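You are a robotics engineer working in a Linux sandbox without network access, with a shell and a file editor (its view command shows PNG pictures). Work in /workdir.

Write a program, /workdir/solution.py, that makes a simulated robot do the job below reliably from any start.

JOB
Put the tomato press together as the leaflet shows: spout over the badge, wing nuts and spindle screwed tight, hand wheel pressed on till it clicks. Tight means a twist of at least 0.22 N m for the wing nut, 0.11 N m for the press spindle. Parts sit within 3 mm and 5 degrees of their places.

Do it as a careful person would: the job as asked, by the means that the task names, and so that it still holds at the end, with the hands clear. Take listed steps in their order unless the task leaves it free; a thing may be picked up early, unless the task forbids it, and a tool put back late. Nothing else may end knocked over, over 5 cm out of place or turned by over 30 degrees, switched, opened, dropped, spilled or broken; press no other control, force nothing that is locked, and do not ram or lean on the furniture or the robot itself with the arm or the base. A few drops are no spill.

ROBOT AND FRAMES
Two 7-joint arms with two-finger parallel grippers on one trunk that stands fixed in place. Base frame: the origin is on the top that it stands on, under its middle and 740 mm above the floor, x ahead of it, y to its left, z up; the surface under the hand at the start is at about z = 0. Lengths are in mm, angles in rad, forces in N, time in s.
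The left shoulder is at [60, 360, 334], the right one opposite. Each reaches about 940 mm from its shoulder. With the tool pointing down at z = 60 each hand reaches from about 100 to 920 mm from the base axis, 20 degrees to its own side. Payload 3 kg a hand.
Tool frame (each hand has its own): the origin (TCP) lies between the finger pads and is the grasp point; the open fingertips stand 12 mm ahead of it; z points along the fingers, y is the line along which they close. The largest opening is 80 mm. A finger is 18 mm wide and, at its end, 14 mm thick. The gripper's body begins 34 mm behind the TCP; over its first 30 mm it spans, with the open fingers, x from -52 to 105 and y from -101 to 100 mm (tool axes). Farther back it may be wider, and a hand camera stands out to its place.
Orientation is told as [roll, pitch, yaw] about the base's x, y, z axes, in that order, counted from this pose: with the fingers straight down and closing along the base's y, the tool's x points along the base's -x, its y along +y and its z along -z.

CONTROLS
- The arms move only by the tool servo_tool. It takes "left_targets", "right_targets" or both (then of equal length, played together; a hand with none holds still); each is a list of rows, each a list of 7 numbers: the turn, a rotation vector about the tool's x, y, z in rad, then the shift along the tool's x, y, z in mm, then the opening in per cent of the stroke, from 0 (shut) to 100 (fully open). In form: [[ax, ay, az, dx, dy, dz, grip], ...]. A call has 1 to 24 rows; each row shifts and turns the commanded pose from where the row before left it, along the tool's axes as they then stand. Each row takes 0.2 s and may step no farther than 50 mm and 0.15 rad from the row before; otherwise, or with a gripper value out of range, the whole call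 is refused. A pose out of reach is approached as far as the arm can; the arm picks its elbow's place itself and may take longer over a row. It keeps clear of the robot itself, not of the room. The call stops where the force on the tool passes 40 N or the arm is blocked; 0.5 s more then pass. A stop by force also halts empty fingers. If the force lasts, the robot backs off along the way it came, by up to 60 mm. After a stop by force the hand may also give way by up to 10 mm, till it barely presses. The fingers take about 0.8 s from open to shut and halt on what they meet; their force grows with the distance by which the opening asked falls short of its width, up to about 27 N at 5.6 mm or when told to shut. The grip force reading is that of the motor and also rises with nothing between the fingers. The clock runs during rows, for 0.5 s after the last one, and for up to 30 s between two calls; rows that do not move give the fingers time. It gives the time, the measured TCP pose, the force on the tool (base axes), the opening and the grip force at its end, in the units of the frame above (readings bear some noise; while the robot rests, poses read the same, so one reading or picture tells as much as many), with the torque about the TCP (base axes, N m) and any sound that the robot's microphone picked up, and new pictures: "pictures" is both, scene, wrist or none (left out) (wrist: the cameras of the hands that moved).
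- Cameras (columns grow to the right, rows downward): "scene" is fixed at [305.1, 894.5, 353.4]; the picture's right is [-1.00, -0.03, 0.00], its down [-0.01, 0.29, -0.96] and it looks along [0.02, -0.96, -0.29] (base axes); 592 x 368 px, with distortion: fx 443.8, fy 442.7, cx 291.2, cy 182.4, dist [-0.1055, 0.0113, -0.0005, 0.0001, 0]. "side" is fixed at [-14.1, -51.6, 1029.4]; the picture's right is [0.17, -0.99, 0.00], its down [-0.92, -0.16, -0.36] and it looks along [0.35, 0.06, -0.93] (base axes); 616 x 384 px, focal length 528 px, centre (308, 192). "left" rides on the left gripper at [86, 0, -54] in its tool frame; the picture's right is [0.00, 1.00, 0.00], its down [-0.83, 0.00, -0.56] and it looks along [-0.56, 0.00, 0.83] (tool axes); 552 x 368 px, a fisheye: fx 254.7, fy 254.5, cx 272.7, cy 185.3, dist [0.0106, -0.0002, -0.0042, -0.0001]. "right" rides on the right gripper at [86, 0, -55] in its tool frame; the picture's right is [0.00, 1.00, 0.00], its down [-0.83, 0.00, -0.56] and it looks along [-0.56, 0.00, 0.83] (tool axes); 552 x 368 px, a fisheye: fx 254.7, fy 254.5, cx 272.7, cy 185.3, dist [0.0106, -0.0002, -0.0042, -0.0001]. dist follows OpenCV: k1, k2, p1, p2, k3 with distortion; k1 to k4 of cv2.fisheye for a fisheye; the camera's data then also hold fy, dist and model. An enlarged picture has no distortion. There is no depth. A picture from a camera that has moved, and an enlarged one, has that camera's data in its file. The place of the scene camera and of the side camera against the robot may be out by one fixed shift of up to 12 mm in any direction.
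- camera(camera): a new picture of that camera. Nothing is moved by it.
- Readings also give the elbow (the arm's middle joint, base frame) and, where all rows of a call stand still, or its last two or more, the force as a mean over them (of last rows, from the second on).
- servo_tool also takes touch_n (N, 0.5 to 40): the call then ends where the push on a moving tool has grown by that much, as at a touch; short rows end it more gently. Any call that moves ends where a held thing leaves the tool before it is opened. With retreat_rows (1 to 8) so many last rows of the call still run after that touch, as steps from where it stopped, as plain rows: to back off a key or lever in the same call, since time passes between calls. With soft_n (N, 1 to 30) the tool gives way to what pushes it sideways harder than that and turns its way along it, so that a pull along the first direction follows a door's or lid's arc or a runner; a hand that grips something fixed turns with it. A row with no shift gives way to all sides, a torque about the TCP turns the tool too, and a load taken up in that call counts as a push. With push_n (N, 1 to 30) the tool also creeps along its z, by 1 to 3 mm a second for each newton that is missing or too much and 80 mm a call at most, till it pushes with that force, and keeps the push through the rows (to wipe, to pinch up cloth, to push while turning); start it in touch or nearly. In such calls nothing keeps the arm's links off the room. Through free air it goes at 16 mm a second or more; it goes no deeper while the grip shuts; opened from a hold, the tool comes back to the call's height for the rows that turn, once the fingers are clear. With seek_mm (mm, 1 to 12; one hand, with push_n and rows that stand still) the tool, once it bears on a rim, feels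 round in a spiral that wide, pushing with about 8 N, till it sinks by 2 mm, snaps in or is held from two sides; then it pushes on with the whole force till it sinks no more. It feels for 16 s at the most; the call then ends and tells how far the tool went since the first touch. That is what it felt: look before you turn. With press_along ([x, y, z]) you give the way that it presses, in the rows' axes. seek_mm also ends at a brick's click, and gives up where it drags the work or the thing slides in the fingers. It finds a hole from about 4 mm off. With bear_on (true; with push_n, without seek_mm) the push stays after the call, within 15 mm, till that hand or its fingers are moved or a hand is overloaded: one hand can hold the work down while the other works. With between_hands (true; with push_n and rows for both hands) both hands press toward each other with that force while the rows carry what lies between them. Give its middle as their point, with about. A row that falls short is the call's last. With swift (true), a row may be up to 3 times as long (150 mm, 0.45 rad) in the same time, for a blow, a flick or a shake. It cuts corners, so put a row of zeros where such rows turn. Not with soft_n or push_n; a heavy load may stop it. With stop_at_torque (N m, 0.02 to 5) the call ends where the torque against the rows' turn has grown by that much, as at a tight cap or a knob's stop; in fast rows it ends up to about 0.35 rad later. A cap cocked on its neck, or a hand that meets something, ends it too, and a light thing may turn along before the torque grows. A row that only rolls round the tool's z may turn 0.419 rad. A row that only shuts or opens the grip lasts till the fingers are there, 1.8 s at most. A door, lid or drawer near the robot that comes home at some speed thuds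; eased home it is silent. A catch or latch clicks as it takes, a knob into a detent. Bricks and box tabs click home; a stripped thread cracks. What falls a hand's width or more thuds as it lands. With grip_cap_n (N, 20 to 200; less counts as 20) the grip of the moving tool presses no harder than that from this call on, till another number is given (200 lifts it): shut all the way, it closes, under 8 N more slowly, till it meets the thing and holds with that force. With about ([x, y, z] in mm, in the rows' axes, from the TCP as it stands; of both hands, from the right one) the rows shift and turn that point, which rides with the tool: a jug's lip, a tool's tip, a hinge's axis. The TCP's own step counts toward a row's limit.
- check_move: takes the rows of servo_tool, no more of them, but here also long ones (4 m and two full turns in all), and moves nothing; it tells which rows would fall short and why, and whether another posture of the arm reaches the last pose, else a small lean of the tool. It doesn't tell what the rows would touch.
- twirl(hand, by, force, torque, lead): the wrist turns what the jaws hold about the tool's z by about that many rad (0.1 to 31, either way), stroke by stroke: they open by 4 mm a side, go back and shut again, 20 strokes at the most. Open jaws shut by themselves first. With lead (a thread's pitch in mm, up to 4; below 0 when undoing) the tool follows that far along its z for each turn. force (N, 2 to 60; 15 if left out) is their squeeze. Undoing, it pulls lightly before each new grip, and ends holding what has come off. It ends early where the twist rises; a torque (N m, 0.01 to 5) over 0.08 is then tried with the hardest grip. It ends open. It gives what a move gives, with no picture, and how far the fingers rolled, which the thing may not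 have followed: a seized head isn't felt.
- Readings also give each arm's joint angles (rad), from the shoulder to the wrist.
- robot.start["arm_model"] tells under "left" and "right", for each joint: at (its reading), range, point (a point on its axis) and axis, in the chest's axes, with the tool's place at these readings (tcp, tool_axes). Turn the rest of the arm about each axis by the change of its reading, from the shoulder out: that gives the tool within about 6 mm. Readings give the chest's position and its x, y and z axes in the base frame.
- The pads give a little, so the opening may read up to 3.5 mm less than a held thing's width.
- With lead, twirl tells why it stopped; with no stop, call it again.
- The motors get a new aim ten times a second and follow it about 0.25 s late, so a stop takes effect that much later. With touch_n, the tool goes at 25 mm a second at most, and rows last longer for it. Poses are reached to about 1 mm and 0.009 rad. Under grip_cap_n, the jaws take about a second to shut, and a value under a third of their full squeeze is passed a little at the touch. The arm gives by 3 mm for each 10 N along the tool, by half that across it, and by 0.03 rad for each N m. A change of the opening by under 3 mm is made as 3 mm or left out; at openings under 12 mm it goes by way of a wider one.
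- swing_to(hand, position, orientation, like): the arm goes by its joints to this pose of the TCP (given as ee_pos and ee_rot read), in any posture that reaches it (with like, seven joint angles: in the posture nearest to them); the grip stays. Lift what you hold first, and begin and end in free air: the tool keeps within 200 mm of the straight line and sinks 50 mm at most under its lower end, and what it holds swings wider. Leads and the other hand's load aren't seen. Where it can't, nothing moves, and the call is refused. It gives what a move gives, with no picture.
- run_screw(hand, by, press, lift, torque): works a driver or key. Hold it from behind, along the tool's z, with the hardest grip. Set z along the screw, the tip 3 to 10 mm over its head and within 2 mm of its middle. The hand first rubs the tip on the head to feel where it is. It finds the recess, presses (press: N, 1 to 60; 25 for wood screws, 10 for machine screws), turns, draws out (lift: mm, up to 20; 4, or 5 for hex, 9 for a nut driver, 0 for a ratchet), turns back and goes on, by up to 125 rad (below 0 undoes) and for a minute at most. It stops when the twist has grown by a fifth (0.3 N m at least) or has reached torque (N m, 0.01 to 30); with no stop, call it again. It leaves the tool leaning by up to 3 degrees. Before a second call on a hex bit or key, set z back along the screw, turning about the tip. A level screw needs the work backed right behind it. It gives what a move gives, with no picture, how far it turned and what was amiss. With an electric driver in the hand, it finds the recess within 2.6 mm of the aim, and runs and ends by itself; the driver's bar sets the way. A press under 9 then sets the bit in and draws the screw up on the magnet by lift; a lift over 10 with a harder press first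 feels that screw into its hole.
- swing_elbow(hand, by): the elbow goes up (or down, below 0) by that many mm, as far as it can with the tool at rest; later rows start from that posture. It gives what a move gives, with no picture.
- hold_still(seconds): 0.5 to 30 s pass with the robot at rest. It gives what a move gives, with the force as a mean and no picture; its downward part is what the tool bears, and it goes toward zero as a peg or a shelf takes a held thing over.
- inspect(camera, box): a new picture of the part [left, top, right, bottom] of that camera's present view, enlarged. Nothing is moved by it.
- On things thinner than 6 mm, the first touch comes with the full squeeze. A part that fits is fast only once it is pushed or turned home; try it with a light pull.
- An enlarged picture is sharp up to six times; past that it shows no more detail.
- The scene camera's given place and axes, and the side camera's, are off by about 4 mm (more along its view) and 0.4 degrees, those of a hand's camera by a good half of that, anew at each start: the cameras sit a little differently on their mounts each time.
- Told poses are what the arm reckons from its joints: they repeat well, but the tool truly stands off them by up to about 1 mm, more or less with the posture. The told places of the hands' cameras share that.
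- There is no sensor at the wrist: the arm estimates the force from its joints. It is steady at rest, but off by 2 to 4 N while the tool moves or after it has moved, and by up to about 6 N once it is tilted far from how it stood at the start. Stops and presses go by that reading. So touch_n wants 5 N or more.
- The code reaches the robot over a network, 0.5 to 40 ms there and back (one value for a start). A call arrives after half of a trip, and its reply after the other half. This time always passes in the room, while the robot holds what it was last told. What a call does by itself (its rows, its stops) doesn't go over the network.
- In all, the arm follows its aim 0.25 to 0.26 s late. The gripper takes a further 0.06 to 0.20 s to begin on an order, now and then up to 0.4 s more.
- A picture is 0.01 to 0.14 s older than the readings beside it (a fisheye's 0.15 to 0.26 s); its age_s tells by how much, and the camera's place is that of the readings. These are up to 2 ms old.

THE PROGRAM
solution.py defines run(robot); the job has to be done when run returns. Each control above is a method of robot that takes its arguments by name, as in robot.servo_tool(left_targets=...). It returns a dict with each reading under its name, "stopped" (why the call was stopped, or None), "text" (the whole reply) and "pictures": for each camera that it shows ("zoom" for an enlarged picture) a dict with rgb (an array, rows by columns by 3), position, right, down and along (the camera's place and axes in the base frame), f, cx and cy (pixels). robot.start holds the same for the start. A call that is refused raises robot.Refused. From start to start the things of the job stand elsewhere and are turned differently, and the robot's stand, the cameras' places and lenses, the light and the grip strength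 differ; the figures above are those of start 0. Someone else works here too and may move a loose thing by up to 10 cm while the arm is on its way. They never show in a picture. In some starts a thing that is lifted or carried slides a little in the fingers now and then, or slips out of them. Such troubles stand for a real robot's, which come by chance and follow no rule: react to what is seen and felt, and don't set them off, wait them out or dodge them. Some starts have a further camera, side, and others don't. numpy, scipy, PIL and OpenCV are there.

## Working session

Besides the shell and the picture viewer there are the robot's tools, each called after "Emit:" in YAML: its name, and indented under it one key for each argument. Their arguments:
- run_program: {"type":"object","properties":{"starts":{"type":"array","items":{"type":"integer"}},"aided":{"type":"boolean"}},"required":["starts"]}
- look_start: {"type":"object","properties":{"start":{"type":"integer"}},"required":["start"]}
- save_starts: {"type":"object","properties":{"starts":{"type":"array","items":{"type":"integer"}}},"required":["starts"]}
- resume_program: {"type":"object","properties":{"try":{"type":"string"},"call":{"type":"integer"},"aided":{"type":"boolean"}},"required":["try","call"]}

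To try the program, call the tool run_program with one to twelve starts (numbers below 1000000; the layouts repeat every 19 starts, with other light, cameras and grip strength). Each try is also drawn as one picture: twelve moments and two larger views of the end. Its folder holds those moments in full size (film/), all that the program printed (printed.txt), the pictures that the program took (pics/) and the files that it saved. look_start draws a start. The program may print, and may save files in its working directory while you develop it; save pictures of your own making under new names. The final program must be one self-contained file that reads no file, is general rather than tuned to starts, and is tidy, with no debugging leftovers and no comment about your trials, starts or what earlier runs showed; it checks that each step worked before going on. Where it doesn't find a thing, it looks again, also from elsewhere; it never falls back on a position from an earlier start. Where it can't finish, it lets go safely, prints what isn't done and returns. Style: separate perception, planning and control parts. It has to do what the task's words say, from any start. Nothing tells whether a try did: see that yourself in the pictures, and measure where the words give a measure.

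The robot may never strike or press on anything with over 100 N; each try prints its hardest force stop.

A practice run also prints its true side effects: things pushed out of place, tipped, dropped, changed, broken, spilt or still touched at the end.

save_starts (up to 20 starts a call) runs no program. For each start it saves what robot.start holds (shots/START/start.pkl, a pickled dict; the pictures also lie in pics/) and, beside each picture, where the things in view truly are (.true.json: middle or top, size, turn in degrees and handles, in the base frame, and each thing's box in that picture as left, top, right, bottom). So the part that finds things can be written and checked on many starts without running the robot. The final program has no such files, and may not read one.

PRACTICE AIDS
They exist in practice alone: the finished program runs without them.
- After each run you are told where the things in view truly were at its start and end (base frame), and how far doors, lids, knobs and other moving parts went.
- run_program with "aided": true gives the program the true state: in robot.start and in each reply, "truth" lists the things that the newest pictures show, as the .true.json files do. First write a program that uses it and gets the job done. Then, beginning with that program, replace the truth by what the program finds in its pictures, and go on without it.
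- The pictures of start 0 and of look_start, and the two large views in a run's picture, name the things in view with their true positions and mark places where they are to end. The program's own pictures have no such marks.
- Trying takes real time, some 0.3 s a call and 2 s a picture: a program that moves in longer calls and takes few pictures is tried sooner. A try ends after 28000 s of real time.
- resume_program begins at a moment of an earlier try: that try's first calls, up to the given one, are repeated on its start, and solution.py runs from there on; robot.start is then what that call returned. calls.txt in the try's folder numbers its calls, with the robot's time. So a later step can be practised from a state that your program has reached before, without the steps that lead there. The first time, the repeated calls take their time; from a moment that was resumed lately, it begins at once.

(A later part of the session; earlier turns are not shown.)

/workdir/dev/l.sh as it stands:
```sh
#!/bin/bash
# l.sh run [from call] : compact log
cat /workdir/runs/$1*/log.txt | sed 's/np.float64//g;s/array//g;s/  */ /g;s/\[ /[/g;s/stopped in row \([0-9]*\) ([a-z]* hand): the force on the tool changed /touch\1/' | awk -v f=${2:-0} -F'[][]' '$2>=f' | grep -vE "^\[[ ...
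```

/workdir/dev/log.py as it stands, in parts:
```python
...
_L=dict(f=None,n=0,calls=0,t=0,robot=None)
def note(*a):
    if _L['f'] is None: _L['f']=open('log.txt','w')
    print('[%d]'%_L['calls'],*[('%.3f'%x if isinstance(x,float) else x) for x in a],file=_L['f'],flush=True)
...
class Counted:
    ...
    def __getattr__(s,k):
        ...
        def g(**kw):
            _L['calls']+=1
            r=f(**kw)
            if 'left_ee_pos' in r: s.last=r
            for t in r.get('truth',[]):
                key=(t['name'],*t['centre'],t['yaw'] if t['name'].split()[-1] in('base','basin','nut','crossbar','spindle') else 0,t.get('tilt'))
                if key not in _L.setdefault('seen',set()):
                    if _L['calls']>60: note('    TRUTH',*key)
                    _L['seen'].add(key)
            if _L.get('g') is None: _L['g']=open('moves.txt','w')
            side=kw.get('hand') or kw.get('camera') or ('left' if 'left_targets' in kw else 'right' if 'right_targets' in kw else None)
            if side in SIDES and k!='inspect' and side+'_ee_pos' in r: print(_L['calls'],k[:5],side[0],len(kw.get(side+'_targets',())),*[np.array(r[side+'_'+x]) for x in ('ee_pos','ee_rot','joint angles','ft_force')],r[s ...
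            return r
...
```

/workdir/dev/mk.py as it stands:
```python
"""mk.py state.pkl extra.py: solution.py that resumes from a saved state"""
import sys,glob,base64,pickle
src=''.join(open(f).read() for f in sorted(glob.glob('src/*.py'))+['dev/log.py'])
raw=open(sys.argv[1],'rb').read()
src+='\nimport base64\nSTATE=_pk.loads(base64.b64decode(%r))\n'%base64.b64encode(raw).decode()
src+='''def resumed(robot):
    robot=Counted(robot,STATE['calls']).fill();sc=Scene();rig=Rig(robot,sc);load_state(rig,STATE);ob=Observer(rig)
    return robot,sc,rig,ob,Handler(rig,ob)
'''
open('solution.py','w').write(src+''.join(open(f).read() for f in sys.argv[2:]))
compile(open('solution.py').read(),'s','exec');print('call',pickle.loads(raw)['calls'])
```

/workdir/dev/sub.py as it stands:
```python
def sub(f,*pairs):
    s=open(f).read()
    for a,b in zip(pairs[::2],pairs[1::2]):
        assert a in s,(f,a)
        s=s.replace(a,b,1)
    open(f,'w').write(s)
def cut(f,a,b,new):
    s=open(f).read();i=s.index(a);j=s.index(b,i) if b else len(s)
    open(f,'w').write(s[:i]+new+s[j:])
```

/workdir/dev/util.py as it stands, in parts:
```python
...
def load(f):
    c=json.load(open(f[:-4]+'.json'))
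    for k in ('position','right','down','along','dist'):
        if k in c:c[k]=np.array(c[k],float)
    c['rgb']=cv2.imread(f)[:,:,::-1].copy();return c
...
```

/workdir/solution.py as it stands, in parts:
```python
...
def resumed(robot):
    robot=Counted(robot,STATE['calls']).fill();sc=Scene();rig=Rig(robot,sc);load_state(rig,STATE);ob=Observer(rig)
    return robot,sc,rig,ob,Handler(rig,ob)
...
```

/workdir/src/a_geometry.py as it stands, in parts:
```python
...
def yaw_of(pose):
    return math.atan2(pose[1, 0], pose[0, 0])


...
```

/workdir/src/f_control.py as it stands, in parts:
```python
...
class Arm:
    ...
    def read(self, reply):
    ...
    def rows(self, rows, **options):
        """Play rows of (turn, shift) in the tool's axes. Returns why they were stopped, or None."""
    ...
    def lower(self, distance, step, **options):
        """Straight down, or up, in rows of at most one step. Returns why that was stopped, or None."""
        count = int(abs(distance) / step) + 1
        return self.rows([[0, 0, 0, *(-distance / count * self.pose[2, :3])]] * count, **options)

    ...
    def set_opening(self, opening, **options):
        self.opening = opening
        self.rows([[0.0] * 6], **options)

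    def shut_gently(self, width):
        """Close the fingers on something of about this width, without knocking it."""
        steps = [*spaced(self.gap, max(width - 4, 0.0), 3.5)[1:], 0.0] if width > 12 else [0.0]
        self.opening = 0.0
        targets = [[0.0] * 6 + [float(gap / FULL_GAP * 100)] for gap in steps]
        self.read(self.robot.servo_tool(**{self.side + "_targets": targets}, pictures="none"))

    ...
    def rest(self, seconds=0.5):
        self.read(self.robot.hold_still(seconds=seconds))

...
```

```bash
cd /workdir && python3 - <<'E'
exec(open('dev/sub.py').read())
sub('dev/log.py',"            for t in r.get('truth',[]):\n                key","""            st=[l for l in r.get('text','').split('\\n') if l.startswith('stops so far') or 'sound' in l.lower() or 'heard' in l.lower()]
            if st and st!=_L.get('st'): note('  REPLY',st)
            if st: _L['st']=st
            for t in r.get('truth',[]):\n                key""")
import pickle
S=pickle.load(open('runs/030_start23/state_0712_around.pkl','rb'));S['calls']=721;pickle.dump(S,open('v/s721.pkl','wb'))
E
cat > dev/z5.py <<'E'
def brief(r): return ' | '.join(l for l in r['text'].split('\n') if not any(k in l for k in ('_ee_','joint','elbow','chest','truth','_finger','_ft_','_torque','mean f')))[:600]
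def run(robot):
    robot,sc,rig,ob,hd=resumed(robot);arm=rig.arms['right'];arm.opening=arm.gap
    note(list(arm.reply.keys()));note(arm.pose[:3,3],yaw_of(arm.pose))
    arm.shut_gently(41.5);arm.rest(1);note('shut',arm.gap,arm.force,arm.torque,yaw_of(arm.pose))
    for k in range(10):
        arm.rows([[0,0,0.03,0,0,0]]);arm.rest(.7);note(k,arm.gap,'tool yaw %.1f'%math.degrees(yaw_of(arm.pose)),arm.force,arm.torque,arm.joints[6],brief(arm.reply))
        if arm.gap<35: break
    arm.set_opening(62);arm.rest(1);note('open',arm.torque,yaw_of(arm.pose))
    for tq in (.4,.6,.9,1.4):
        r=robot.twirl(hand='right',by=1.5,force=15,lead=1.25,torque=tq);arm.read(r);note(tq,brief(r),arm.pose[:3,3],arm.gap,math.degrees(yaw_of(arm.pose)))
E
python3 dev/mk.py v/s721.pkl dev/z5.py
```

```text
call 721
```

Emit:
resume_program:
  try: "030_start23"
  call: 721
  aided: true

```text
start 23: the program ran to its end; ended at 1214 s after 30 calls; force stops 1, the hardest at 40 N; side effects: none; picture: runs/031_start23/film.png
truly, at the start (base frame, mm): press base middle [297.0, 57.0, 78.0], turned -95.0 degrees; juice basin middle [401.0, 410.0, 21.0], turned -90.0 degrees; draining disc middle [257.0, 415.0, 19.0], turned -90.0 degrees; pierced drum middle [415.0, 255.0, 41.0], turned -90.0 degrees; pressing plate middle [270.0, 260.0, 40.0], turned -90.0 degrees; thrust button middle [205.0, -130.0, 12.0], turned 98.0 degrees; press crossbar middle [430.0, -200.0, 20.0], turned -90.0 degrees; column sleeve middle [360.0, -100.0, 63.0], turned -90.0 degrees; washer middle [270.0, -95.0, 18.0], turned -90.0 degrees; column sleeve middle [360.0, -155.0, 63.0], turned -90.0 degrees; washer middle [270.0, -145.0, 18.0], turned -90.0 degrees; wing nut middle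 [226.0, -172.0, 16.0], turned 0.0 degrees; wing nut middle [310.0, -250.0, 16.0], turned -136.0 degrees; press spindle middle [232.0, -210.0, 20.0], turned -165.0 degrees; hand wheel middle [337.0, -328.0, 22.0], turned -112.0 degrees; press leaflet middle [614.0, 76.0, 133.0], turned -95.0 degrees
truly, at the end (base frame, mm): press base middle [297.0, 56.0, 78.0], turned -95.0 degrees; juice basin middle [287.0, 57.0, 31.0], turned -95.0 degrees; pierced drum middle [301.0, 57.0, 55.0], turned -93.0 degrees; pressing plate middle [301.0, 57.0, 76.0], turned -138.0 degrees; thrust button middle [301.0, 57.0, 107.0], turned 123.0 degrees; press crossbar middle [299.0, 57.0, 140.0], turned -95.0 degrees; column sleeve middle [305.0, 139.0, 73.0], turned 155.0 degrees; washer middle [270.0, -94.0, 18.0], turned -74.0 degrees; column sleeve middle [291.0, -25.0, 73.0], turned 36.0 degrees; washer middle [291.0, -26.0, 146.0], turned 125.0 degrees; wing nut middle [291.0, -25.0, 157.0], turned 111.0 degrees; wing nut middle [312.0, -248.0, 16.0], turned -136.0 degrees; press spindle middle [235.0, -226.0, 20.0], turned -79.0 degrees; hand wheel middle [337.0, -328.0, 22.0], turned -112.0 degrees; white peg board middle [340.0, -200.0, 21.0], turned -90.0 degrees; press leaflet middle [614.0, 76.0, 133.0], turned -95.0 degrees
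```

```bash
cd /workdir && W=700 dev/l.sh 031 | grep -v "TRUTH [^wp]\|TRUTH w[ah]\|nut .312\|TRUTH pi\|TRUTH pressing\|TRUTH press [cls]"
```

```text
[723] ['stopped', 'text', 't', 'left_ee_pos', 'left_ee_rot', 'left_ft_force', 'left_torque', 'left_finger_gap', 'left_finger_force', 'left_joint angles', 'left_elbow', 'right_ee_pos', 'right_ee_rot', 'right_ft_force', 'right_torque', 'right_finger_gap', 'right_finger_force', 'right_joint angles', 'right_elbow', 'chest position', 'chest axes', 'stops so far', 'taken', 'truth', 'pictures', 'arm_model']
[723] [289.60 -24.60 162.70] 2.634
[724] REPLY ['stops so far: 1, the hardest at 40 N']
[724] TRUTH press base 297.000 57.000 78.000 -95.000 0
[724] TRUTH wing nut 291.000 -24.000 157.000 51.000 0
[724] TRUTH wing nut 312.000 -248.000 16.000 -136.000 90
[725] shut 40.300 [-0.50 -1.50 0.70] [0.34 -0.01 -0.12] 2.634
[726] TRUTH wing nut 291.000 -24.000 157.000 50.000 0
[727] 0 40.300 tool yaw 149.5 [-0.20 -1.40 1.00] [0.28 0.02 0.04] 1.281 t: 1115.1 | stops so far: 1, the hardest at 40 N
[728] TRUTH wing nut 291.000 -24.000 157.000 48.000 0
[729] 1 40.300 tool yaw 147.7 [-0.30 -1.20 0.90] [0.35 0.02 0.02] 1.309 t: 1117.1 | stops so far: 1, the hardest at 40 N
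[730] TRUTH wing nut 291.000 -24.000 157.000 46.000 0
[731] 2 40.300 tool yaw 145.9 [0.30 -1.50 0.80] [0.37 -0.01 0.03] 1.339 t: 1119.1 | stops so far: 1, the hardest at 40 N
[732] TRUTH wing nut 291.000 -24.000 157.000 45.000 0
[733] TRUTH wing nut 291.000 -24.000 157.000 44.000 0
[733] 3 40.300 tool yaw 144.2 [-0.10 -1.80 1.30] [0.30 0.04 0.08] 1.367 t: 1121.0 | stops so far: 1, the hardest at 40 N
[735] TRUTH wing nut 291.000 -24.000 157.000 43.000 0
[735] 4 40.300 tool yaw 142.7 [0.10 -1.30 0.60] [0.31 0.03 0.11] 1.391 t: 1123.0 | stops so far: 1, the hardest at 40 N
[737] 5 40.300 tool yaw 140.9 [-0.60 -1.90 0.80] [0.32 -0.03 0.07] 1.421 t: 1125.0 | stops so far: 1, the hardest at 40 N
[739] TRUTH wing nut 291.000 -24.000 157.000 42.000 0
[739] 6 40.300 tool yaw 139.0 [-0.70 -1.40 0.50] [0.22 -0.04 0.11] 1.452 t: 1126.9 | stops so far: 1, the hardest at 40 N
[741] 7 40.300 tool yaw 137.5 [-1.00 -1.40 0.50] [0.27 -0.11 0.21] 1.477 t: 1128.9 | stops so far: 1, the hardest at 40 N
[743] 8 40.600 tool yaw 135.7 [-1.70 -2.40 0.70] [0.23 -0.05 0.09] 1.504 t: 1130.9 | stops so far: 1, the hardest at 40 N
[745] TRUTH wing nut 291.000 -24.000 157.000 41.000 0
[745] 9 40.600 tool yaw 134.2 [-1.80 -1.70 0.80] [0.28 -0.12 0.05] 1.531 t: 1132.8 | stops so far: 1, the hardest at 40 N
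[747] open [0.23 -0.11 -0.11] 2.334
[748] REPLY ['stops so far: 2, the hardest at 40 N']
[748] TRUTH wing nut 291.000 -25.000 157.000 90.000 0
[748] 0.400 t: 1160.2 | stops so far: 2, the hardest at 40 N | stopped: the force on the tool passed its limit at 40 N (the readings are from after the stop); the commanded pose is now the measured one | fingers rolled: 0.75 | strokes: 2 [291.20 -26.80 159.30] 14.200 113.594
[749] TRUTH wing nut 291.000 -25.000 157.000 67.000 0
[749] 0.600 t: 1185.0 | stops so far: 2, the hardest at 40 N | fingers rolled: 1.501 | strokes: 2 [290.40 -25.60 159.20] 43.600 147.628
[750] TRUTH press base 297.000 56.000 78.000 -95.000 0
[750] TRUTH wing nut 291.000 -25.000 157.000 95.000 0
[750] 0.900 t: 1201.2 | stops so far: 2, the hardest at 40 N | fingers rolled: 0.384 | strokes: 1 | stopped: the grip shut on nothing [290.90 -26.30 156.20] 20.100 121.272
[751] TRUTH wing nut 291.000 -25.000 157.000 111.000 0
[751] 1.400 t: 1213.5 | stops so far: 2, the hardest at 40 N | fingers rolled: 1.501 | strokes: 2 [290.80 -25.90 156.10] 32.300 95.374
```

```bash
cd /workdir
cat > dev/z5.py <<'E'
def brief(r): return ' | '.join(l for l in r['text'].split('\n') if not any(k in l for k in ('_ee_','joint','elbow','chest','truth','_finger','_ft_','_torque','mean f','stops so','t: ')))[:600]
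def run(robot):
    robot,sc,rig,ob,hd=resumed(robot);arm=rig.arms['right'];arm.opening=arm.gap
    arm.rows([[0,0,-0.35,0,0,0]]*4);arm.set_opening(18);arm.rest(1);note('fork',arm.gap,arm.force,arm.torque,math.degrees(yaw_of(arm.pose)))
    for k in range(60):
        arm.rows([[0,0,0.1 if k<6 else 0.05,0,0,0]]);a=arm.torque[2];arm.rest(.5);note(k,arm.gap,'tool yaw %.1f'%math.degrees(yaw_of(arm.pose)),arm.force,a,arm.torque[2],brief(arm.reply))
        if arm.gap>30 or arm.torque[2]>1.6: break
    arm.set_opening(62);arm.rest(1);note('open',arm.torque,yaw_of(arm.pose))
E
python3 dev/mk.py v/s721.pkl dev/z5.py
```

```text
call 721
```

Emit:
resume_program:
  try: "030_start23"
  call: 721
  aided: true

```text
start 23: the program ran to its end; ended at 1192 s after 89 calls; force stops 0; side effects: none; picture: runs/032_start23/film.png
truly, at the start (base frame, mm): press base middle [297.0, 57.0, 78.0], turned -95.0 degrees; juice basin middle [401.0, 410.0, 21.0], turned -90.0 degrees; draining disc middle [257.0, 415.0, 19.0], turned -90.0 degrees; pierced drum middle [415.0, 255.0, 41.0], turned -90.0 degrees; pressing plate middle [270.0, 260.0, 40.0], turned -90.0 degrees; thrust button middle [205.0, -130.0, 12.0], turned 98.0 degrees; press crossbar middle [430.0, -200.0, 20.0], turned -90.0 degrees; column sleeve middle [360.0, -100.0, 63.0], turned -90.0 degrees; washer middle [270.0, -95.0, 18.0], turned -90.0 degrees; column sleeve middle [360.0, -155.0, 63.0], turned -90.0 degrees; washer middle [270.0, -145.0, 18.0], turned -90.0 degrees; wing nut middle [226.0, -172.0, 16.0], turned 0.0 degrees; wing nut middle [310.0, -250.0, 16.0], turned -136.0 degrees; press spindle middle [232.0, -210.0, 20.0], turned -165.0 degrees; hand wheel middle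 [337.0, -328.0, 22.0], turned -112.0 degrees; press leaflet middle [614.0, 76.0, 133.0], turned -95.0 degrees
truly, at the end (base frame, mm): press base middle [296.0, 57.0, 78.0], turned -96.0 degrees; juice basin middle [286.0, 57.0, 31.0], turned -96.0 degrees; pierced drum middle [299.0, 58.0, 55.0], turned -94.0 degrees; pressing plate middle [300.0, 58.0, 76.0], turned -139.0 degrees; thrust button middle [300.0, 58.0, 107.0], turned 122.0 degrees; press crossbar middle [298.0, 58.0, 140.0], turned -96.0 degrees; column sleeve middle [305.0, 140.0, 73.0], turned 154.0 degrees; washer middle [270.0, -94.0, 18.0], turned -74.0 degrees; column sleeve middle [289.0, -24.0, 73.0], turned 35.0 degrees; washer middle [289.0, -24.0, 145.0], turned -166.0 degrees; wing nut middle [289.0, -24.0, 157.0], turned -30.0 degrees; wing nut middle [312.0, -248.0, 16.0], turned -136.0 degrees; press spindle middle [235.0, -226.0, 20.0], turned -79.0 degrees; hand wheel middle [337.0, -328.0, 22.0], turned -112.0 degrees; white peg board middle [340.0, -200.0, 21.0], turned -90.0 degrees; press leaflet middle [614.0, 76.0, 133.0], turned -95.0 degrees
```

```bash
cd /workdir && W=200 dev/l.sh 032 | grep -v "TRUTH [^wp]\|TRUTH w[ah]\|nut .312\|TRUTH pi\|TRUTH pressing\|TRUTH press [cls]" | sed 's/\.000//g;s/TRUTH wing nut//;s/tool yaw//' | awk '{printf "%s%s", $0, (NF>8?"\n":" ")}'
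```

```text
[724] REPLY ['stops so far: 1, the hardest at 40 N']
[724] TRUTH press base 297 57 78 -95 0
[724]  291 -24 157 51 0 [724]  312 -248 16 -136 90 [726] fork 17.800 [-1.00 -1.40 0.40] [0.27 -0.13 -0.22] -128.720
[728] 0 17.800  -134.4 [-1.10 -1.20 1.10] -0.240 -0.240 
[730] 1 17.800  -140.4 [-1.30 -1.20 0.50] -0.150 -0.160 
[732] 2 17.800  -146.2 [-0.30 -2.20 1.30] -0.200 -0.200 
[734] 3 17.800  -151.7 [-1.10 -0.60 0.50] -0.160 -0.160 
[736] 4 17.800  -157.6 [-1.40 -1.00 0.90] -0.140 -0.140 
[738] 5 17.800  -163.4 [-1.10 -2.90 0.70] -0.180 -0.180 
[740] 6 18.500  -166.0 [-0.90 -2.40 0.60] -0.100 -0.110 
[741]  291 -24 157 42 0 [742] 7 18.200  -169.0 [-1.20 -2.40 0.10] -0.190 -0.180 
[744] 8 18.200  -171.8 [-1.40 -1.70 0.50] -0.150 -0.140 
[746] 9 18.500  -174.6 [-1.00 -1.30 0.10] -0.060 -0.070 
[747]  291 -24 157 40 0 [748]  291 -24 157 39 0 [748] 10 17.200  -177.1 [-0.90 -3.20 0.90] 0.300 0.290 
[749]  291 -24 157 37 0 [750] 11 17.200  -179.6 [-0.20 -1.30 -1.30] 0.450 0.330 
[751]  291 -24 157 34 0 [752] 12 17.200  177.4 [-0.50 -0.80 -1.10] 0.510 0.380 
[753]  291 -24 157 32 0 [754] 13 17.500  174.7 [-2.00 -2.50 2.10] 0.560 0.360 
[755]  291 -24 157 30 0 [756]  291 -24 157 29 0 [756] 14 17.500  171.9 [-1.60 -1.60 1.10] 0.580 0.430 
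[757]  291 -24 157 28 0 [758]  291 -24 157 27 0 [758] 15 17.800  169.3 [1.10 -0.50 -0.80] 0.540 0.370 
[759]  291 -24 157 24 0 [760]  291 -24 157 23 0 [760] 16 16.800  166.8 [-0.60 -1.60 -0.20] 0.670 0.640 
[761]  291 -24 157 20 0 [762] 17 16.200  164.1 [-1.80 -2.30 1.10] 0.750 0.710 
[763]  291 -24 157 17 0 [764]  290 -24 157 16 0 [764] 18 16.200  161.2 [-0.80 -2.30 0.80] 0.770 0.690 
[765]  290 -24 157 14 0 [766]  290 -24 157 13 0 [766] 19 16.200  158.1 [-2.60 -4.40 4.00] 0.990 0.730 
[767]  290 -24 157 11 0 [768] 20 16.200  155.3 [-2.90 -4.00 4.50] 1.040 0.790 
[769]  290 -24 157 9 0 [770]  290 -24 157 8 0 [770] 21 16.500  152.8 [0.60 -0.40 -2.90] 0.980 0.820 
[771]  290 -24 157 6 0 [772] 22 16.500  149.8 [-1.60 -1.20 -0.70] 1.020 0.870 
[773]  290 -24 157 5 0 [774]  290 -24 157 4 0 [774] 23 17.200  147.0 [-1.10 -4.40 3.50] 1.130 0.750 
[775]  290 -24 157 3 0 [776]  290 -24 157 2 0 [776] 24 17.500  144.2 [2.20 0.10 -7.00] 1.130 0.910 
[777]  290 -24 157 0 0 [778] 25 17.800  141.3 [2.20 -0.40 -3.10] 1.230 0.950 
[779]  290 -24 157 -1 0 [780]  290 -24 157 -2 0 [780] 26 18.500  138.5 [-0.70 -3.70 0.70] 1.300 0.960 
[781]  290 -24 157 -3 0 [782]  290 -24 157 -4 0 [782] 27 19.800  135.2 [1.80 -0.50 -0.80] 0.720 0.620 
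[784]  290 -24 157 -5 0 [784] 28 20.800  132.3 [3.60 -3.00 1.00] 0.810 0.600 
[786]  290 -24 157 -6 0 [786] 29 22.100  129.4 [-0.40 -4.10 3.00] 1.020 0.720 
[788]  290 -24 157 -7 0 [788] 30 23.400  126.6 [-2.60 -3.70 0.30] 0.990 0.820 
[790]  290 -24 157 -8 0 [790] 31 24.100  124.4 [1.80 -1.20 -0.30] 1.370 0.990 
[791]  290 -24 157 -9 0 [792] TRUTH press base 297 57 78 -96 0
[792]  289 -24 157 -10 0 [792] 32 24.400  121.8 [-2.00 -3.70 0.60] 1.320 1.150 
[793]  289 -24 157 -12 0 [794]  289 -24 157 -13 0 [794] 33 24.400  119.0 [-3.40 -2.80 0.60] 1.350 1.240 
[795]  289 -24 157 -15 0 [796] 34 24.400  116.2 [-5.00 -4.40 1.20] 1.420 1.120 
[797]  289 -24 157 -17 0 [798]  289 -24 157 -18 0 [798] 35 24.800  113.6 [-9.00 -5.90 3.80] 1.480 1.290 
[799]  289 -24 157 -20 0 [800] 36 24.800  110.7 [-8.10 -5.20 1.80] 1.530 1.290 
[801]  289 -24 157 -22 0 [802]  289 -24 157 -23 0 [802] 37 25.100  107.9 [-6.60 -4.90 -0.20] 1.780 1.420 
[803] TRUTH press base 296 57 78 -96 0
[803]  289 -24 157 -25 0 [804] 38 25.100  105.2 [-2.90 -5.60 -0.40] 1.650 1.330 
[805]  289 -24 157 -27 0 [806]  289 -24 157 -28 0 [806] 39 25.700  102.3 [-7.10 -4.70 0.50] 1.750 1.580 
[807]  289 -24 157 -30 0 [808] 40 26.100  99.4 [-8.00 -9.50 3.00] 1.740 1.630 
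[810] open [0.39 0.06 -0.06] 1.683 
```

```bash
cd /workdir && ls && wc -l src/*.py dev/*.py
```

```text
build.py
dev
mont.py
pics
runs
shots
solution.py
src
start0
tab.py
v
   251 src/a_geometry.py
   109 src/b_parts.py
   150 src/c_robot.py
   266 src/d_vision.py
    68 src/e_ascene.py
   316 src/e_bsearch.py
   274 src/e_planning.py
   301 src/e_zgrasps.py
   182 src/f_control.py
   299 src/g_skills.py
    52 dev/aid.py
    16 dev/c1.py
    11 dev/c2.py
    18 dev/c3.py
    38 dev/c4.py
     5 dev/c5.py
     6 dev/f1.py
    28 dev/fake.py
    13 dev/g1.py
     8 dev/g2.py
    49 dev/lib0.py
    59 dev/log.py
    17 dev/m1.py
    24 dev/m2.py
    24 dev/m3.py
    27 dev/m4.py
    12 dev/m5.py
    11 dev/mk.py
    30 dev/p1.py
    15 dev/p2.py
    16 dev/p3.py
    18 dev/s1.py
    26 dev/s2.py
    26 dev/s3.py
     9 dev/sub.py
     8 dev/sv.py
    17 dev/truth.py
    47 dev/util.py
    13 dev/v1.py
    70 dev/vis.py
    10 dev/x1.py
     6 dev/x2.py
    25 dev/x3.py
    14 dev/x4.py
    12 dev/x5.py
    18 dev/y1.py
    13 dev/y2.py
    23 dev/y3.py
    26 dev/y4.py
    25 dev/y5.py
     6 dev/z1.py
    21 dev/z2.py
    19 dev/z3.py
    20 dev/z4.py
     8 dev/z5.py
  3175 total
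```

```bash
cd /workdir && cat src/a_geometry.py src/b_parts.py
```

```text
import copy
import functools
import itertools
import math
from typing import NamedTuple

import cv2
import numpy as np
from scipy.spatial.transform import Rotation


# ======================================================================================
# Geometry: rigid transforms (4 x 4 matrices, mm) and simple solids
# ======================================================================================

UP = np.array([0.0, 0.0, 1.0])


def shift(x=0.0, y=0.0, z=0.0):
    pose = np.eye(4)
    pose[:3, 3] = x, y, z
    return pose


def turn(vector):
    pose = np.eye(4)
    pose[:3, :3] = cv2.Rodrigues(np.asarray(vector, float))[0]
    return pose


def rot_x(angle):
    return turn([angle, 0.0, 0.0])


def rot_y(angle):
    return turn([0.0, angle, 0.0])


def rot_z(angle):
    return turn([0.0, 0.0, angle])


def inverse(pose):
    result = np.eye(4)
    result[:3, :3] = pose[:3, :3].T
    result[:3, 3] = -pose[:3, :3].T @ pose[:3, 3]
    return result


def apply(pose, points):
    return np.asarray(points, float) @ pose[:3, :3].T + pose[:3, 3]


def moved(pose, offset):
    """The pose shifted along the base axes."""
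    return shift(*offset) @ pose


def placed(pose, position):
    """The same orientation at another position."""
    return moved(pose, np.asarray(position, float) - pose[:3, 3])


def unit(vectors):
    vectors = np.asarray(vectors, float)
    return vectors / np.maximum(np.linalg.norm(vectors, axis=-1, keepdims=True), 1e-9)


def rotation_vector(pose):
    return Rotation.from_matrix(pose[:3, :3]).as_rotvec()


def turn_between(start, end):
    """The shortest turn that takes one direction into another."""
    axis = np.cross(start, end)
    if np.linalg.norm(axis) < 1e-9:
        return np.eye(4) if np.dot(start, end) > 0 else rot_x(math.pi)
    return turn(unit(axis) * math.atan2(np.linalg.norm(axis), np.dot(start, end)))


def tilt_of(pose):
    return math.acos(np.clip(pose[2, 2], -1.0, 1.0))


def yaw_of(pose):
    return math.atan2(pose[1, 0], pose[0, 0])


def wrap(angle, period=2 * math.pi):
    return (angle + period / 2) % period - period / 2


def angle_between(first, second):
    """The turn from one pose to another."""
    return np.linalg.norm(rotation_vector(inverse(first) @ second))


def distance_between(first, second):
    return np.linalg.norm(first[:3, 3] - second[:3, 3])


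def circle_of(count):
    return np.arange(count) * 2 * math.pi / count


def spaced(start, end, step):
    """Points from start to end, both included, at most one step apart."""
    length = np.linalg.norm(np.subtract(end, start))
    return np.linspace(start, end, int(math.ceil(length / step)) + 1)


def blend(start, end, share):
    """The pose that lies a share of the straight way from start to end."""
    part_turn = turn(rotation_vector(inverse(start) @ end) * share)
    return placed(start @ part_turn, start[:3, 3] + share * (end[:3, 3] - start[:3, 3]))


class Round:
    """A solid of revolution about z. Its outer and inner profiles list (radius, height), going up."""

    def __init__(self, outer, inner=(), frame=None):
        self.outer, self.inner = np.array(outer, float), np.array(inner, float).reshape(-1, 2)
        self.frame = np.eye(4) if frame is None else frame

    def contains(self, points, inset):
        r, z = np.hypot(points[..., 0], points[..., 1]), points[..., 2]
        inside = r < np.interp(z, self.outer[:, 1], self.outer[:, 0], left=-np.inf, right=-np.inf) - inset
        if len(self.inner):
            inside &= r > np.interp(z, self.inner[:, 1], self.inner[:, 0], left=-np.inf, right=-np.inf) + inset
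        return inside

    def surface(self, step):
        low, high = self.outer[[0, -1], 1]
        ends = [(np.interp(z, self.inner[:, 1], self.inner[:, 0], left=0, right=0) if len(self.inner) else 0, z)
                for z in (low, high)]
        profile = [ends[0], *self.outer, ends[1]]
        points = []
        for r, z in np.concatenate([spaced(a, b, step)[:-1] for a, b in zip(profile, profile[1:])] + [ends[1:]]):
            angles = circle_of(max(1, int(math.ceil(2 * math.pi * r / step))))
            points.append(np.c_[r * np.cos(angles), r * np.sin(angles), np.full(len(angles), z)])
        return np.concatenate(points)

    def edges(self, eye, step):
        """Points and tangents of the rims and of the outlines as seen from the eye."""
        points, tangents = [], []
        for r, z in np.r_[self.outer, self.inner]:
            angles = circle_of(max(8, int(2 * math.pi * r / step)))
            c, s, zero = np.cos(angles), np.sin(angles), np.zeros(len(angles))
            points.append(np.c_[r * c, r * s, zero + z])
            tangents.append(np.c_[-s, c, zero])
        reach = math.hypot(eye[0], eye[1])
        for (r0, z0), (r1, z1) in zip(self.outer, self.outer[1:]):
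            level_radius = r0 + (r1 - r0) * (eye[2] - z0) / max(z1 - z0, 1e-6)
            for side in (-1, 1) if reach > abs(level_radius) and z1 - z0 > step else ():
                angle = math.atan2(eye[1], eye[0]) + side * math.acos(level_radius / reach)
                line = spaced(*[[r * math.cos(angle), r * math.sin(angle), z] for r, z in ((r0, z0), (r1, z1))], step)
                points.append((line[1:] + line[:-1]) / 2)
                tangents.append(np.tile(unit(line[1] - line[0]), (len(line) - 1, 1)))
        return np.concatenate(points), np.concatenate(tangents)


def cylinder(radius, low, high, bore=0.0, frame=None):
    return Round([(radius, low), (radius, high)], [(bore, low), (bore, high)] if bore else (), frame)


class Prism:
    """A convex polygon (counter-clockwise) drawn out along z."""

    def __init__(self, outline, low, high, frame=None):
        self.outline, self.low, self.high = np.array(outline, float), low, high
        self.frame = np.eye(4) if frame is None else frame
        self.sides = list(zip(self.outline, np.roll(self.outline, -1, axis=0)))
        self.normals = unit([[b[1] - a[1], a[0] - b[0]] for a, b in self.sides])
        self.offsets = (self.normals * self.outline).sum(1)

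    def contains(self, points, inset):
        z = points[..., 2]
        within = (points[..., :2] @ self.normals.T < self.offsets - inset).all(-1)
        return within & (z > self.low + inset) & (z < self.high - inset)

    def surface(self, step):
        border = np.concatenate([spaced(a, b, step)[:-1] for a, b in self.sides])
        points = [np.c_[border, np.full(len(border), z)] for z in spaced(self.low, self.high, step)]
        axes = [spaced(a, b, step) for a, b in zip(self.outline.min(0), self.outline.max(0))]
        grid = np.stack(np.meshgrid(*axes), -1).reshape(-1, 2)
        grid = grid[(grid @ self.normals.T < self.offsets - 0.1).all(-1)]
        points += [np.c_[grid, np.full(len(grid), z)] for z in (self.low, self.high)]
        return np.concatenate(points)

    def edges(self, eye, step):
        lines = [([*a, z], [*b, z]) for a, b in self.sides for z in (self.low, self.high)]
        lines += [([*a, self.low], [*a, self.high]) for a in self.outline]
        points, tangents = [], []
        for a, b in lines:
            line = spaced(a, b, step)
            points.append((line[1:] + line[:-1]) / 2)
            tangents.append(np.tile(unit(line[1] - line[0]), (len(line) - 1, 1)))
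        return np.concatenate(points), np.concatenate(tangents)


def box(x0, x1, y0, y1, low, high, frame=None):
    return Prism([(x0, y0), (x1, y0), (x1, y1), (x0, y1)], low, high, frame)


def profile_xz(outline, half_width):
    """A prism whose outline is given in the x-z plane."""
    return Prism(outline, -half_width, half_width, rot_x(math.pi / 2))


class Shape:
    """A union of solids."""

    def __init__(self, *solids):
        self.solids = solids
        self._surfaces = {}
        points = self.surface(6.0)
        self.low, self.high = points.min(0), points.max(0)
        self.middle = (self.low + self.high) / 2
        self.reach = np.linalg.norm(points - self.middle, axis=1).max()

    def surface(self, step):
        if step not in self._surfaces:
            self._surfaces[step] = np.concatenate([apply(s.frame, s.surface(step)) for s in self.solids])
        return self._surfaces[step]

    def contains(self, points, inset=0.0):
        near = ((points > self.low - 1) & (points < self.high + 1)).all(-1)
        chosen = points[near]
        inside = np.zeros(len(chosen), bool)
        for solid in self.solids:
            inside |= solid.contains(apply(inverse(solid.frame), chosen), inset)
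        near[near] = inside
        return near

    def edges(self, eye, step):
        points, tangents = [], []
        for solid in self.solids:
            p, t = solid.edges(apply(inverse(solid.frame), eye), step)
            points.append(apply(solid.frame, p))
            tangents.append(t @ solid.frame[:3, :3].T)
        return np.concatenate(points), np.concatenate(tangents)


def joined(pieces):
    """One shape out of several, each at its pose."""
    solids = []
    for shape, pose in pieces:
        for solid in map(copy.copy, shape.solids):
            solid.frame = pose @ solid.frame
            solids.append(solid)
    return Shape(*solids)


# ======================================================================================
# The parts of the press. Each has its origin at the middle of its underside, z up.
# ======================================================================================

COLUMN_X = 82.0
BOARD_TOP, BASE_TOP, WASHER_PEG_TOP = 8.0, 18.0, 16.0
TUBE, SLEEVE_PEGS, WASHER_PEGS = shift(20, -12), (shift(20, 100), shift(20, 45)), (shift(-70, 105), shift(-70, 55))
WING = [(6.5, 3), (14, 4.7), (20.6, 12), (20.3, 17.5), (18, 20.5), (13, 20.4), (6.5, 10.5)]

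SPOUT = cylinder(5, 59, 84, frame=shift(z=9) @ rot_x(math.pi / 2))
BADGE = box(-36, 36, -70, -67, 3, 15)
SPINDLE_TUBE = cylinder(9.4, BOARD_TOP, 42, bore=6.8, frame=TUBE)

SHAPES = {
    "base": Shape(
        box(-99, 99, -67, 67, 1, 17), BADGE,
        *[Round([(3.85, 17), (4, 153.6), (2.9, 156)], frame=shift(x)) for x in (-COLUMN_X, COLUMN_X)],
        *[Round([(5.3, 18), (5.3, 22), (2, 28)], frame=shift(x, y)) for x in (-46.7, 46.7) for y in (-46.7, 46.7)]),
    "basin": Shape(
        Round([(60, 0), (60, 26)], [(57.5, 4), (57.5, 26)]), Round([(5, 4), (5, 12.7), (3.7, 14)]), SPOUT),
    "disc": Shape(
        Round([(43.5, 0.3), (43.5, 7), (11.8, 7), (11.8, 22)], [(6, 0), (6, 22)]),
        Round([(41.4, 8)], [(39.2, 8)])),
    "drum": Shape(cylinder(48, 0, 66, bore=45.3)),
    "plate": Shape(Round([(43.5, 0), (43.5, 6), (11.9, 6), (11.9, 56), (4, 56), (4, 62.8), (2.8, 64)])),
    "button": Shape(Round([(12, 0.2), (12, 8.8), (12, 13), (11, 14)], [(5.3, 0), (4.7, 0.8), (4.7, 9)])),
    "sleeve": Shape(Round([(10, 0), (10, 110)], [(5.6, 0), (4.5, 1), (4.5, 109), (5.6, 110)])),
    "crossbar": Shape(box(-100, 100, -16, 16, 0, 16), Round([(13.9, 16), (13.9, 24)], [(6.6, 16), (6.6, 23), (7.6, 24)]),
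                      *[Round([(4.8, 16)], frame=shift(x)) for x in (-COLUMN_X, COLUMN_X)]),
    "washer": Shape(Round([(10.45, 0), (10.95, 0.5), (10.95, 2.5), (10.45, 3)],
                          [(5.1, 0), (4.5, 0.6), (4.5, 2.4), (5.1, 3)])),
    "nut": Shape(Round([(8, 0.3), (8, 10.8)], [(5.2, 0), (4.3, 0.9), (4.3, 10.1), (5.2, 11)]),
                 *[Prism(WING, -2, 2, rot_z(a) @ rot_x(math.pi / 2)) for a in (0, math.pi)]),
    "spindle": Shape(Round([(3.8, 0), (6, 2.4), (6, 32), (11.8, 32), (11.8, 53.6), (5, 54), (5, 64), (4.2, 65)])),
    "wheel": Shape(Round([(12.7, 0), (12.7, 15.2), (28, 15.2), (28, 25.1)], [(5.2, 0), (5.2, 10)])),
    "drying board": Shape(box(-138, 138, -148, 148, 0, BOARD_TOP)),
    "peg board": Shape(
        box(-119, 119, -129, 129, 0, BOARD_TOP), SPINDLE_TUBE,
        *[cylinder(3.5, BOARD_TOP, 40, frame=peg) for peg in SLEEVE_PEGS],
        *[Round([(7, BOARD_TOP), (7, WASHER_PEG_TOP), (3.1, WASHER_PEG_TOP), (3.1, 20)], frame=peg) for peg in WASHER_PEGS]),
    "leaflet": Shape(Prism([(-97, 0), (97, 0), (97, 268), (48, 268)], -210, 210, rot_x(math.pi / 2))),
}


class Body:
    """A part at a pose."""

    def __init__(self, kind, pose):
        self.kind, self.shape, self.pose = kind, SHAPES[kind], pose
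        self.seat = np.eye(4)    # its pose on the base, once it is built in

    @property
    def middle(self):
        return apply(self.pose, self.shape.middle)

    def surface(self, step):
        return apply(self.pose, self.shape.surface(step))

    def covers(self, points, inset=0.0):
        """Which points lie over or under the body, if it stands upright."""
        local = apply(inverse(self.pose), points)[..., :2]
        return ((local > self.shape.low[:2] + inset) & (local < self.shape.high[:2] - inset)).all(-1)


class Fit(NamedTuple):
    """How a part goes onto another one."""

    kind: str
    mate: str
    seat: tuple      # its place in the mate's frame
    entry: float     # how far above its seat it first meets anything
    fixing: str = "rests"
    drop: float = 0.0    # how far above its seat it may be let go


COLUMNS = (COLUMN_X, -COLUMN_X)
LEAFLET_STEPS = [
    Fit("basin", "base", (0, 0, 18), 8),
    Fit("disc", "basin", (0, 0, 4), 10),
    Fit("drum", "disc", (0, 0, 0), 7),
    Fit("plate", "drum", (0, 0, 22), 44),
    Fit("button", "plate", (0, 0, 56), 8, drop=4),
    *[Fit("sleeve", "base", (x, 0, 18), 138, drop=8) for x in COLUMNS],
    Fit("crossbar", "base", (0, 0, 128), 28),
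    *[Fit("washer", "base", (x, 0, 144), 12, drop=5) for x in COLUMNS],
    *[Fit("nut", "base", (x, 0, 147), 9, "screwed") for x in COLUMNS],
    Fit("spindle", "crossbar", (0, 0, -8), 32, "screwed"),
    Fit("wheel", "spindle", (0, 0, 54), 11, "pressed"),
]


def look_alikes(kind, pose, count=24):
    """The poses at which a part of this kind fills the same space."""
    if kind in ("base", "basin"):
        return [pose]
    if kind in ("crossbar", "nut"):
        return [pose, pose @ rot_z(math.pi)]
    poses = [pose]
    if kind in ("sleeve", "washer", "drum") and pose[2, 2] < 0.5:
        poses.append(pose @ shift(z=SHAPES[kind].high[2]) @ rot_x(math.pi))
    if tilt_of(pose) > 0.1:
        poses = [p @ rot_z(math.atan2(p[2, 1], p[2, 0])) for p in poses]
    return [p @ rot_z(a) for p in poses for a in circle_of(count)]


def nearest_alike(kind, pose, reference):
    return max(look_alikes(kind, pose, 180), key=lambda alike: (alike[:3, :3] * reference[:3, :3]).sum())
```

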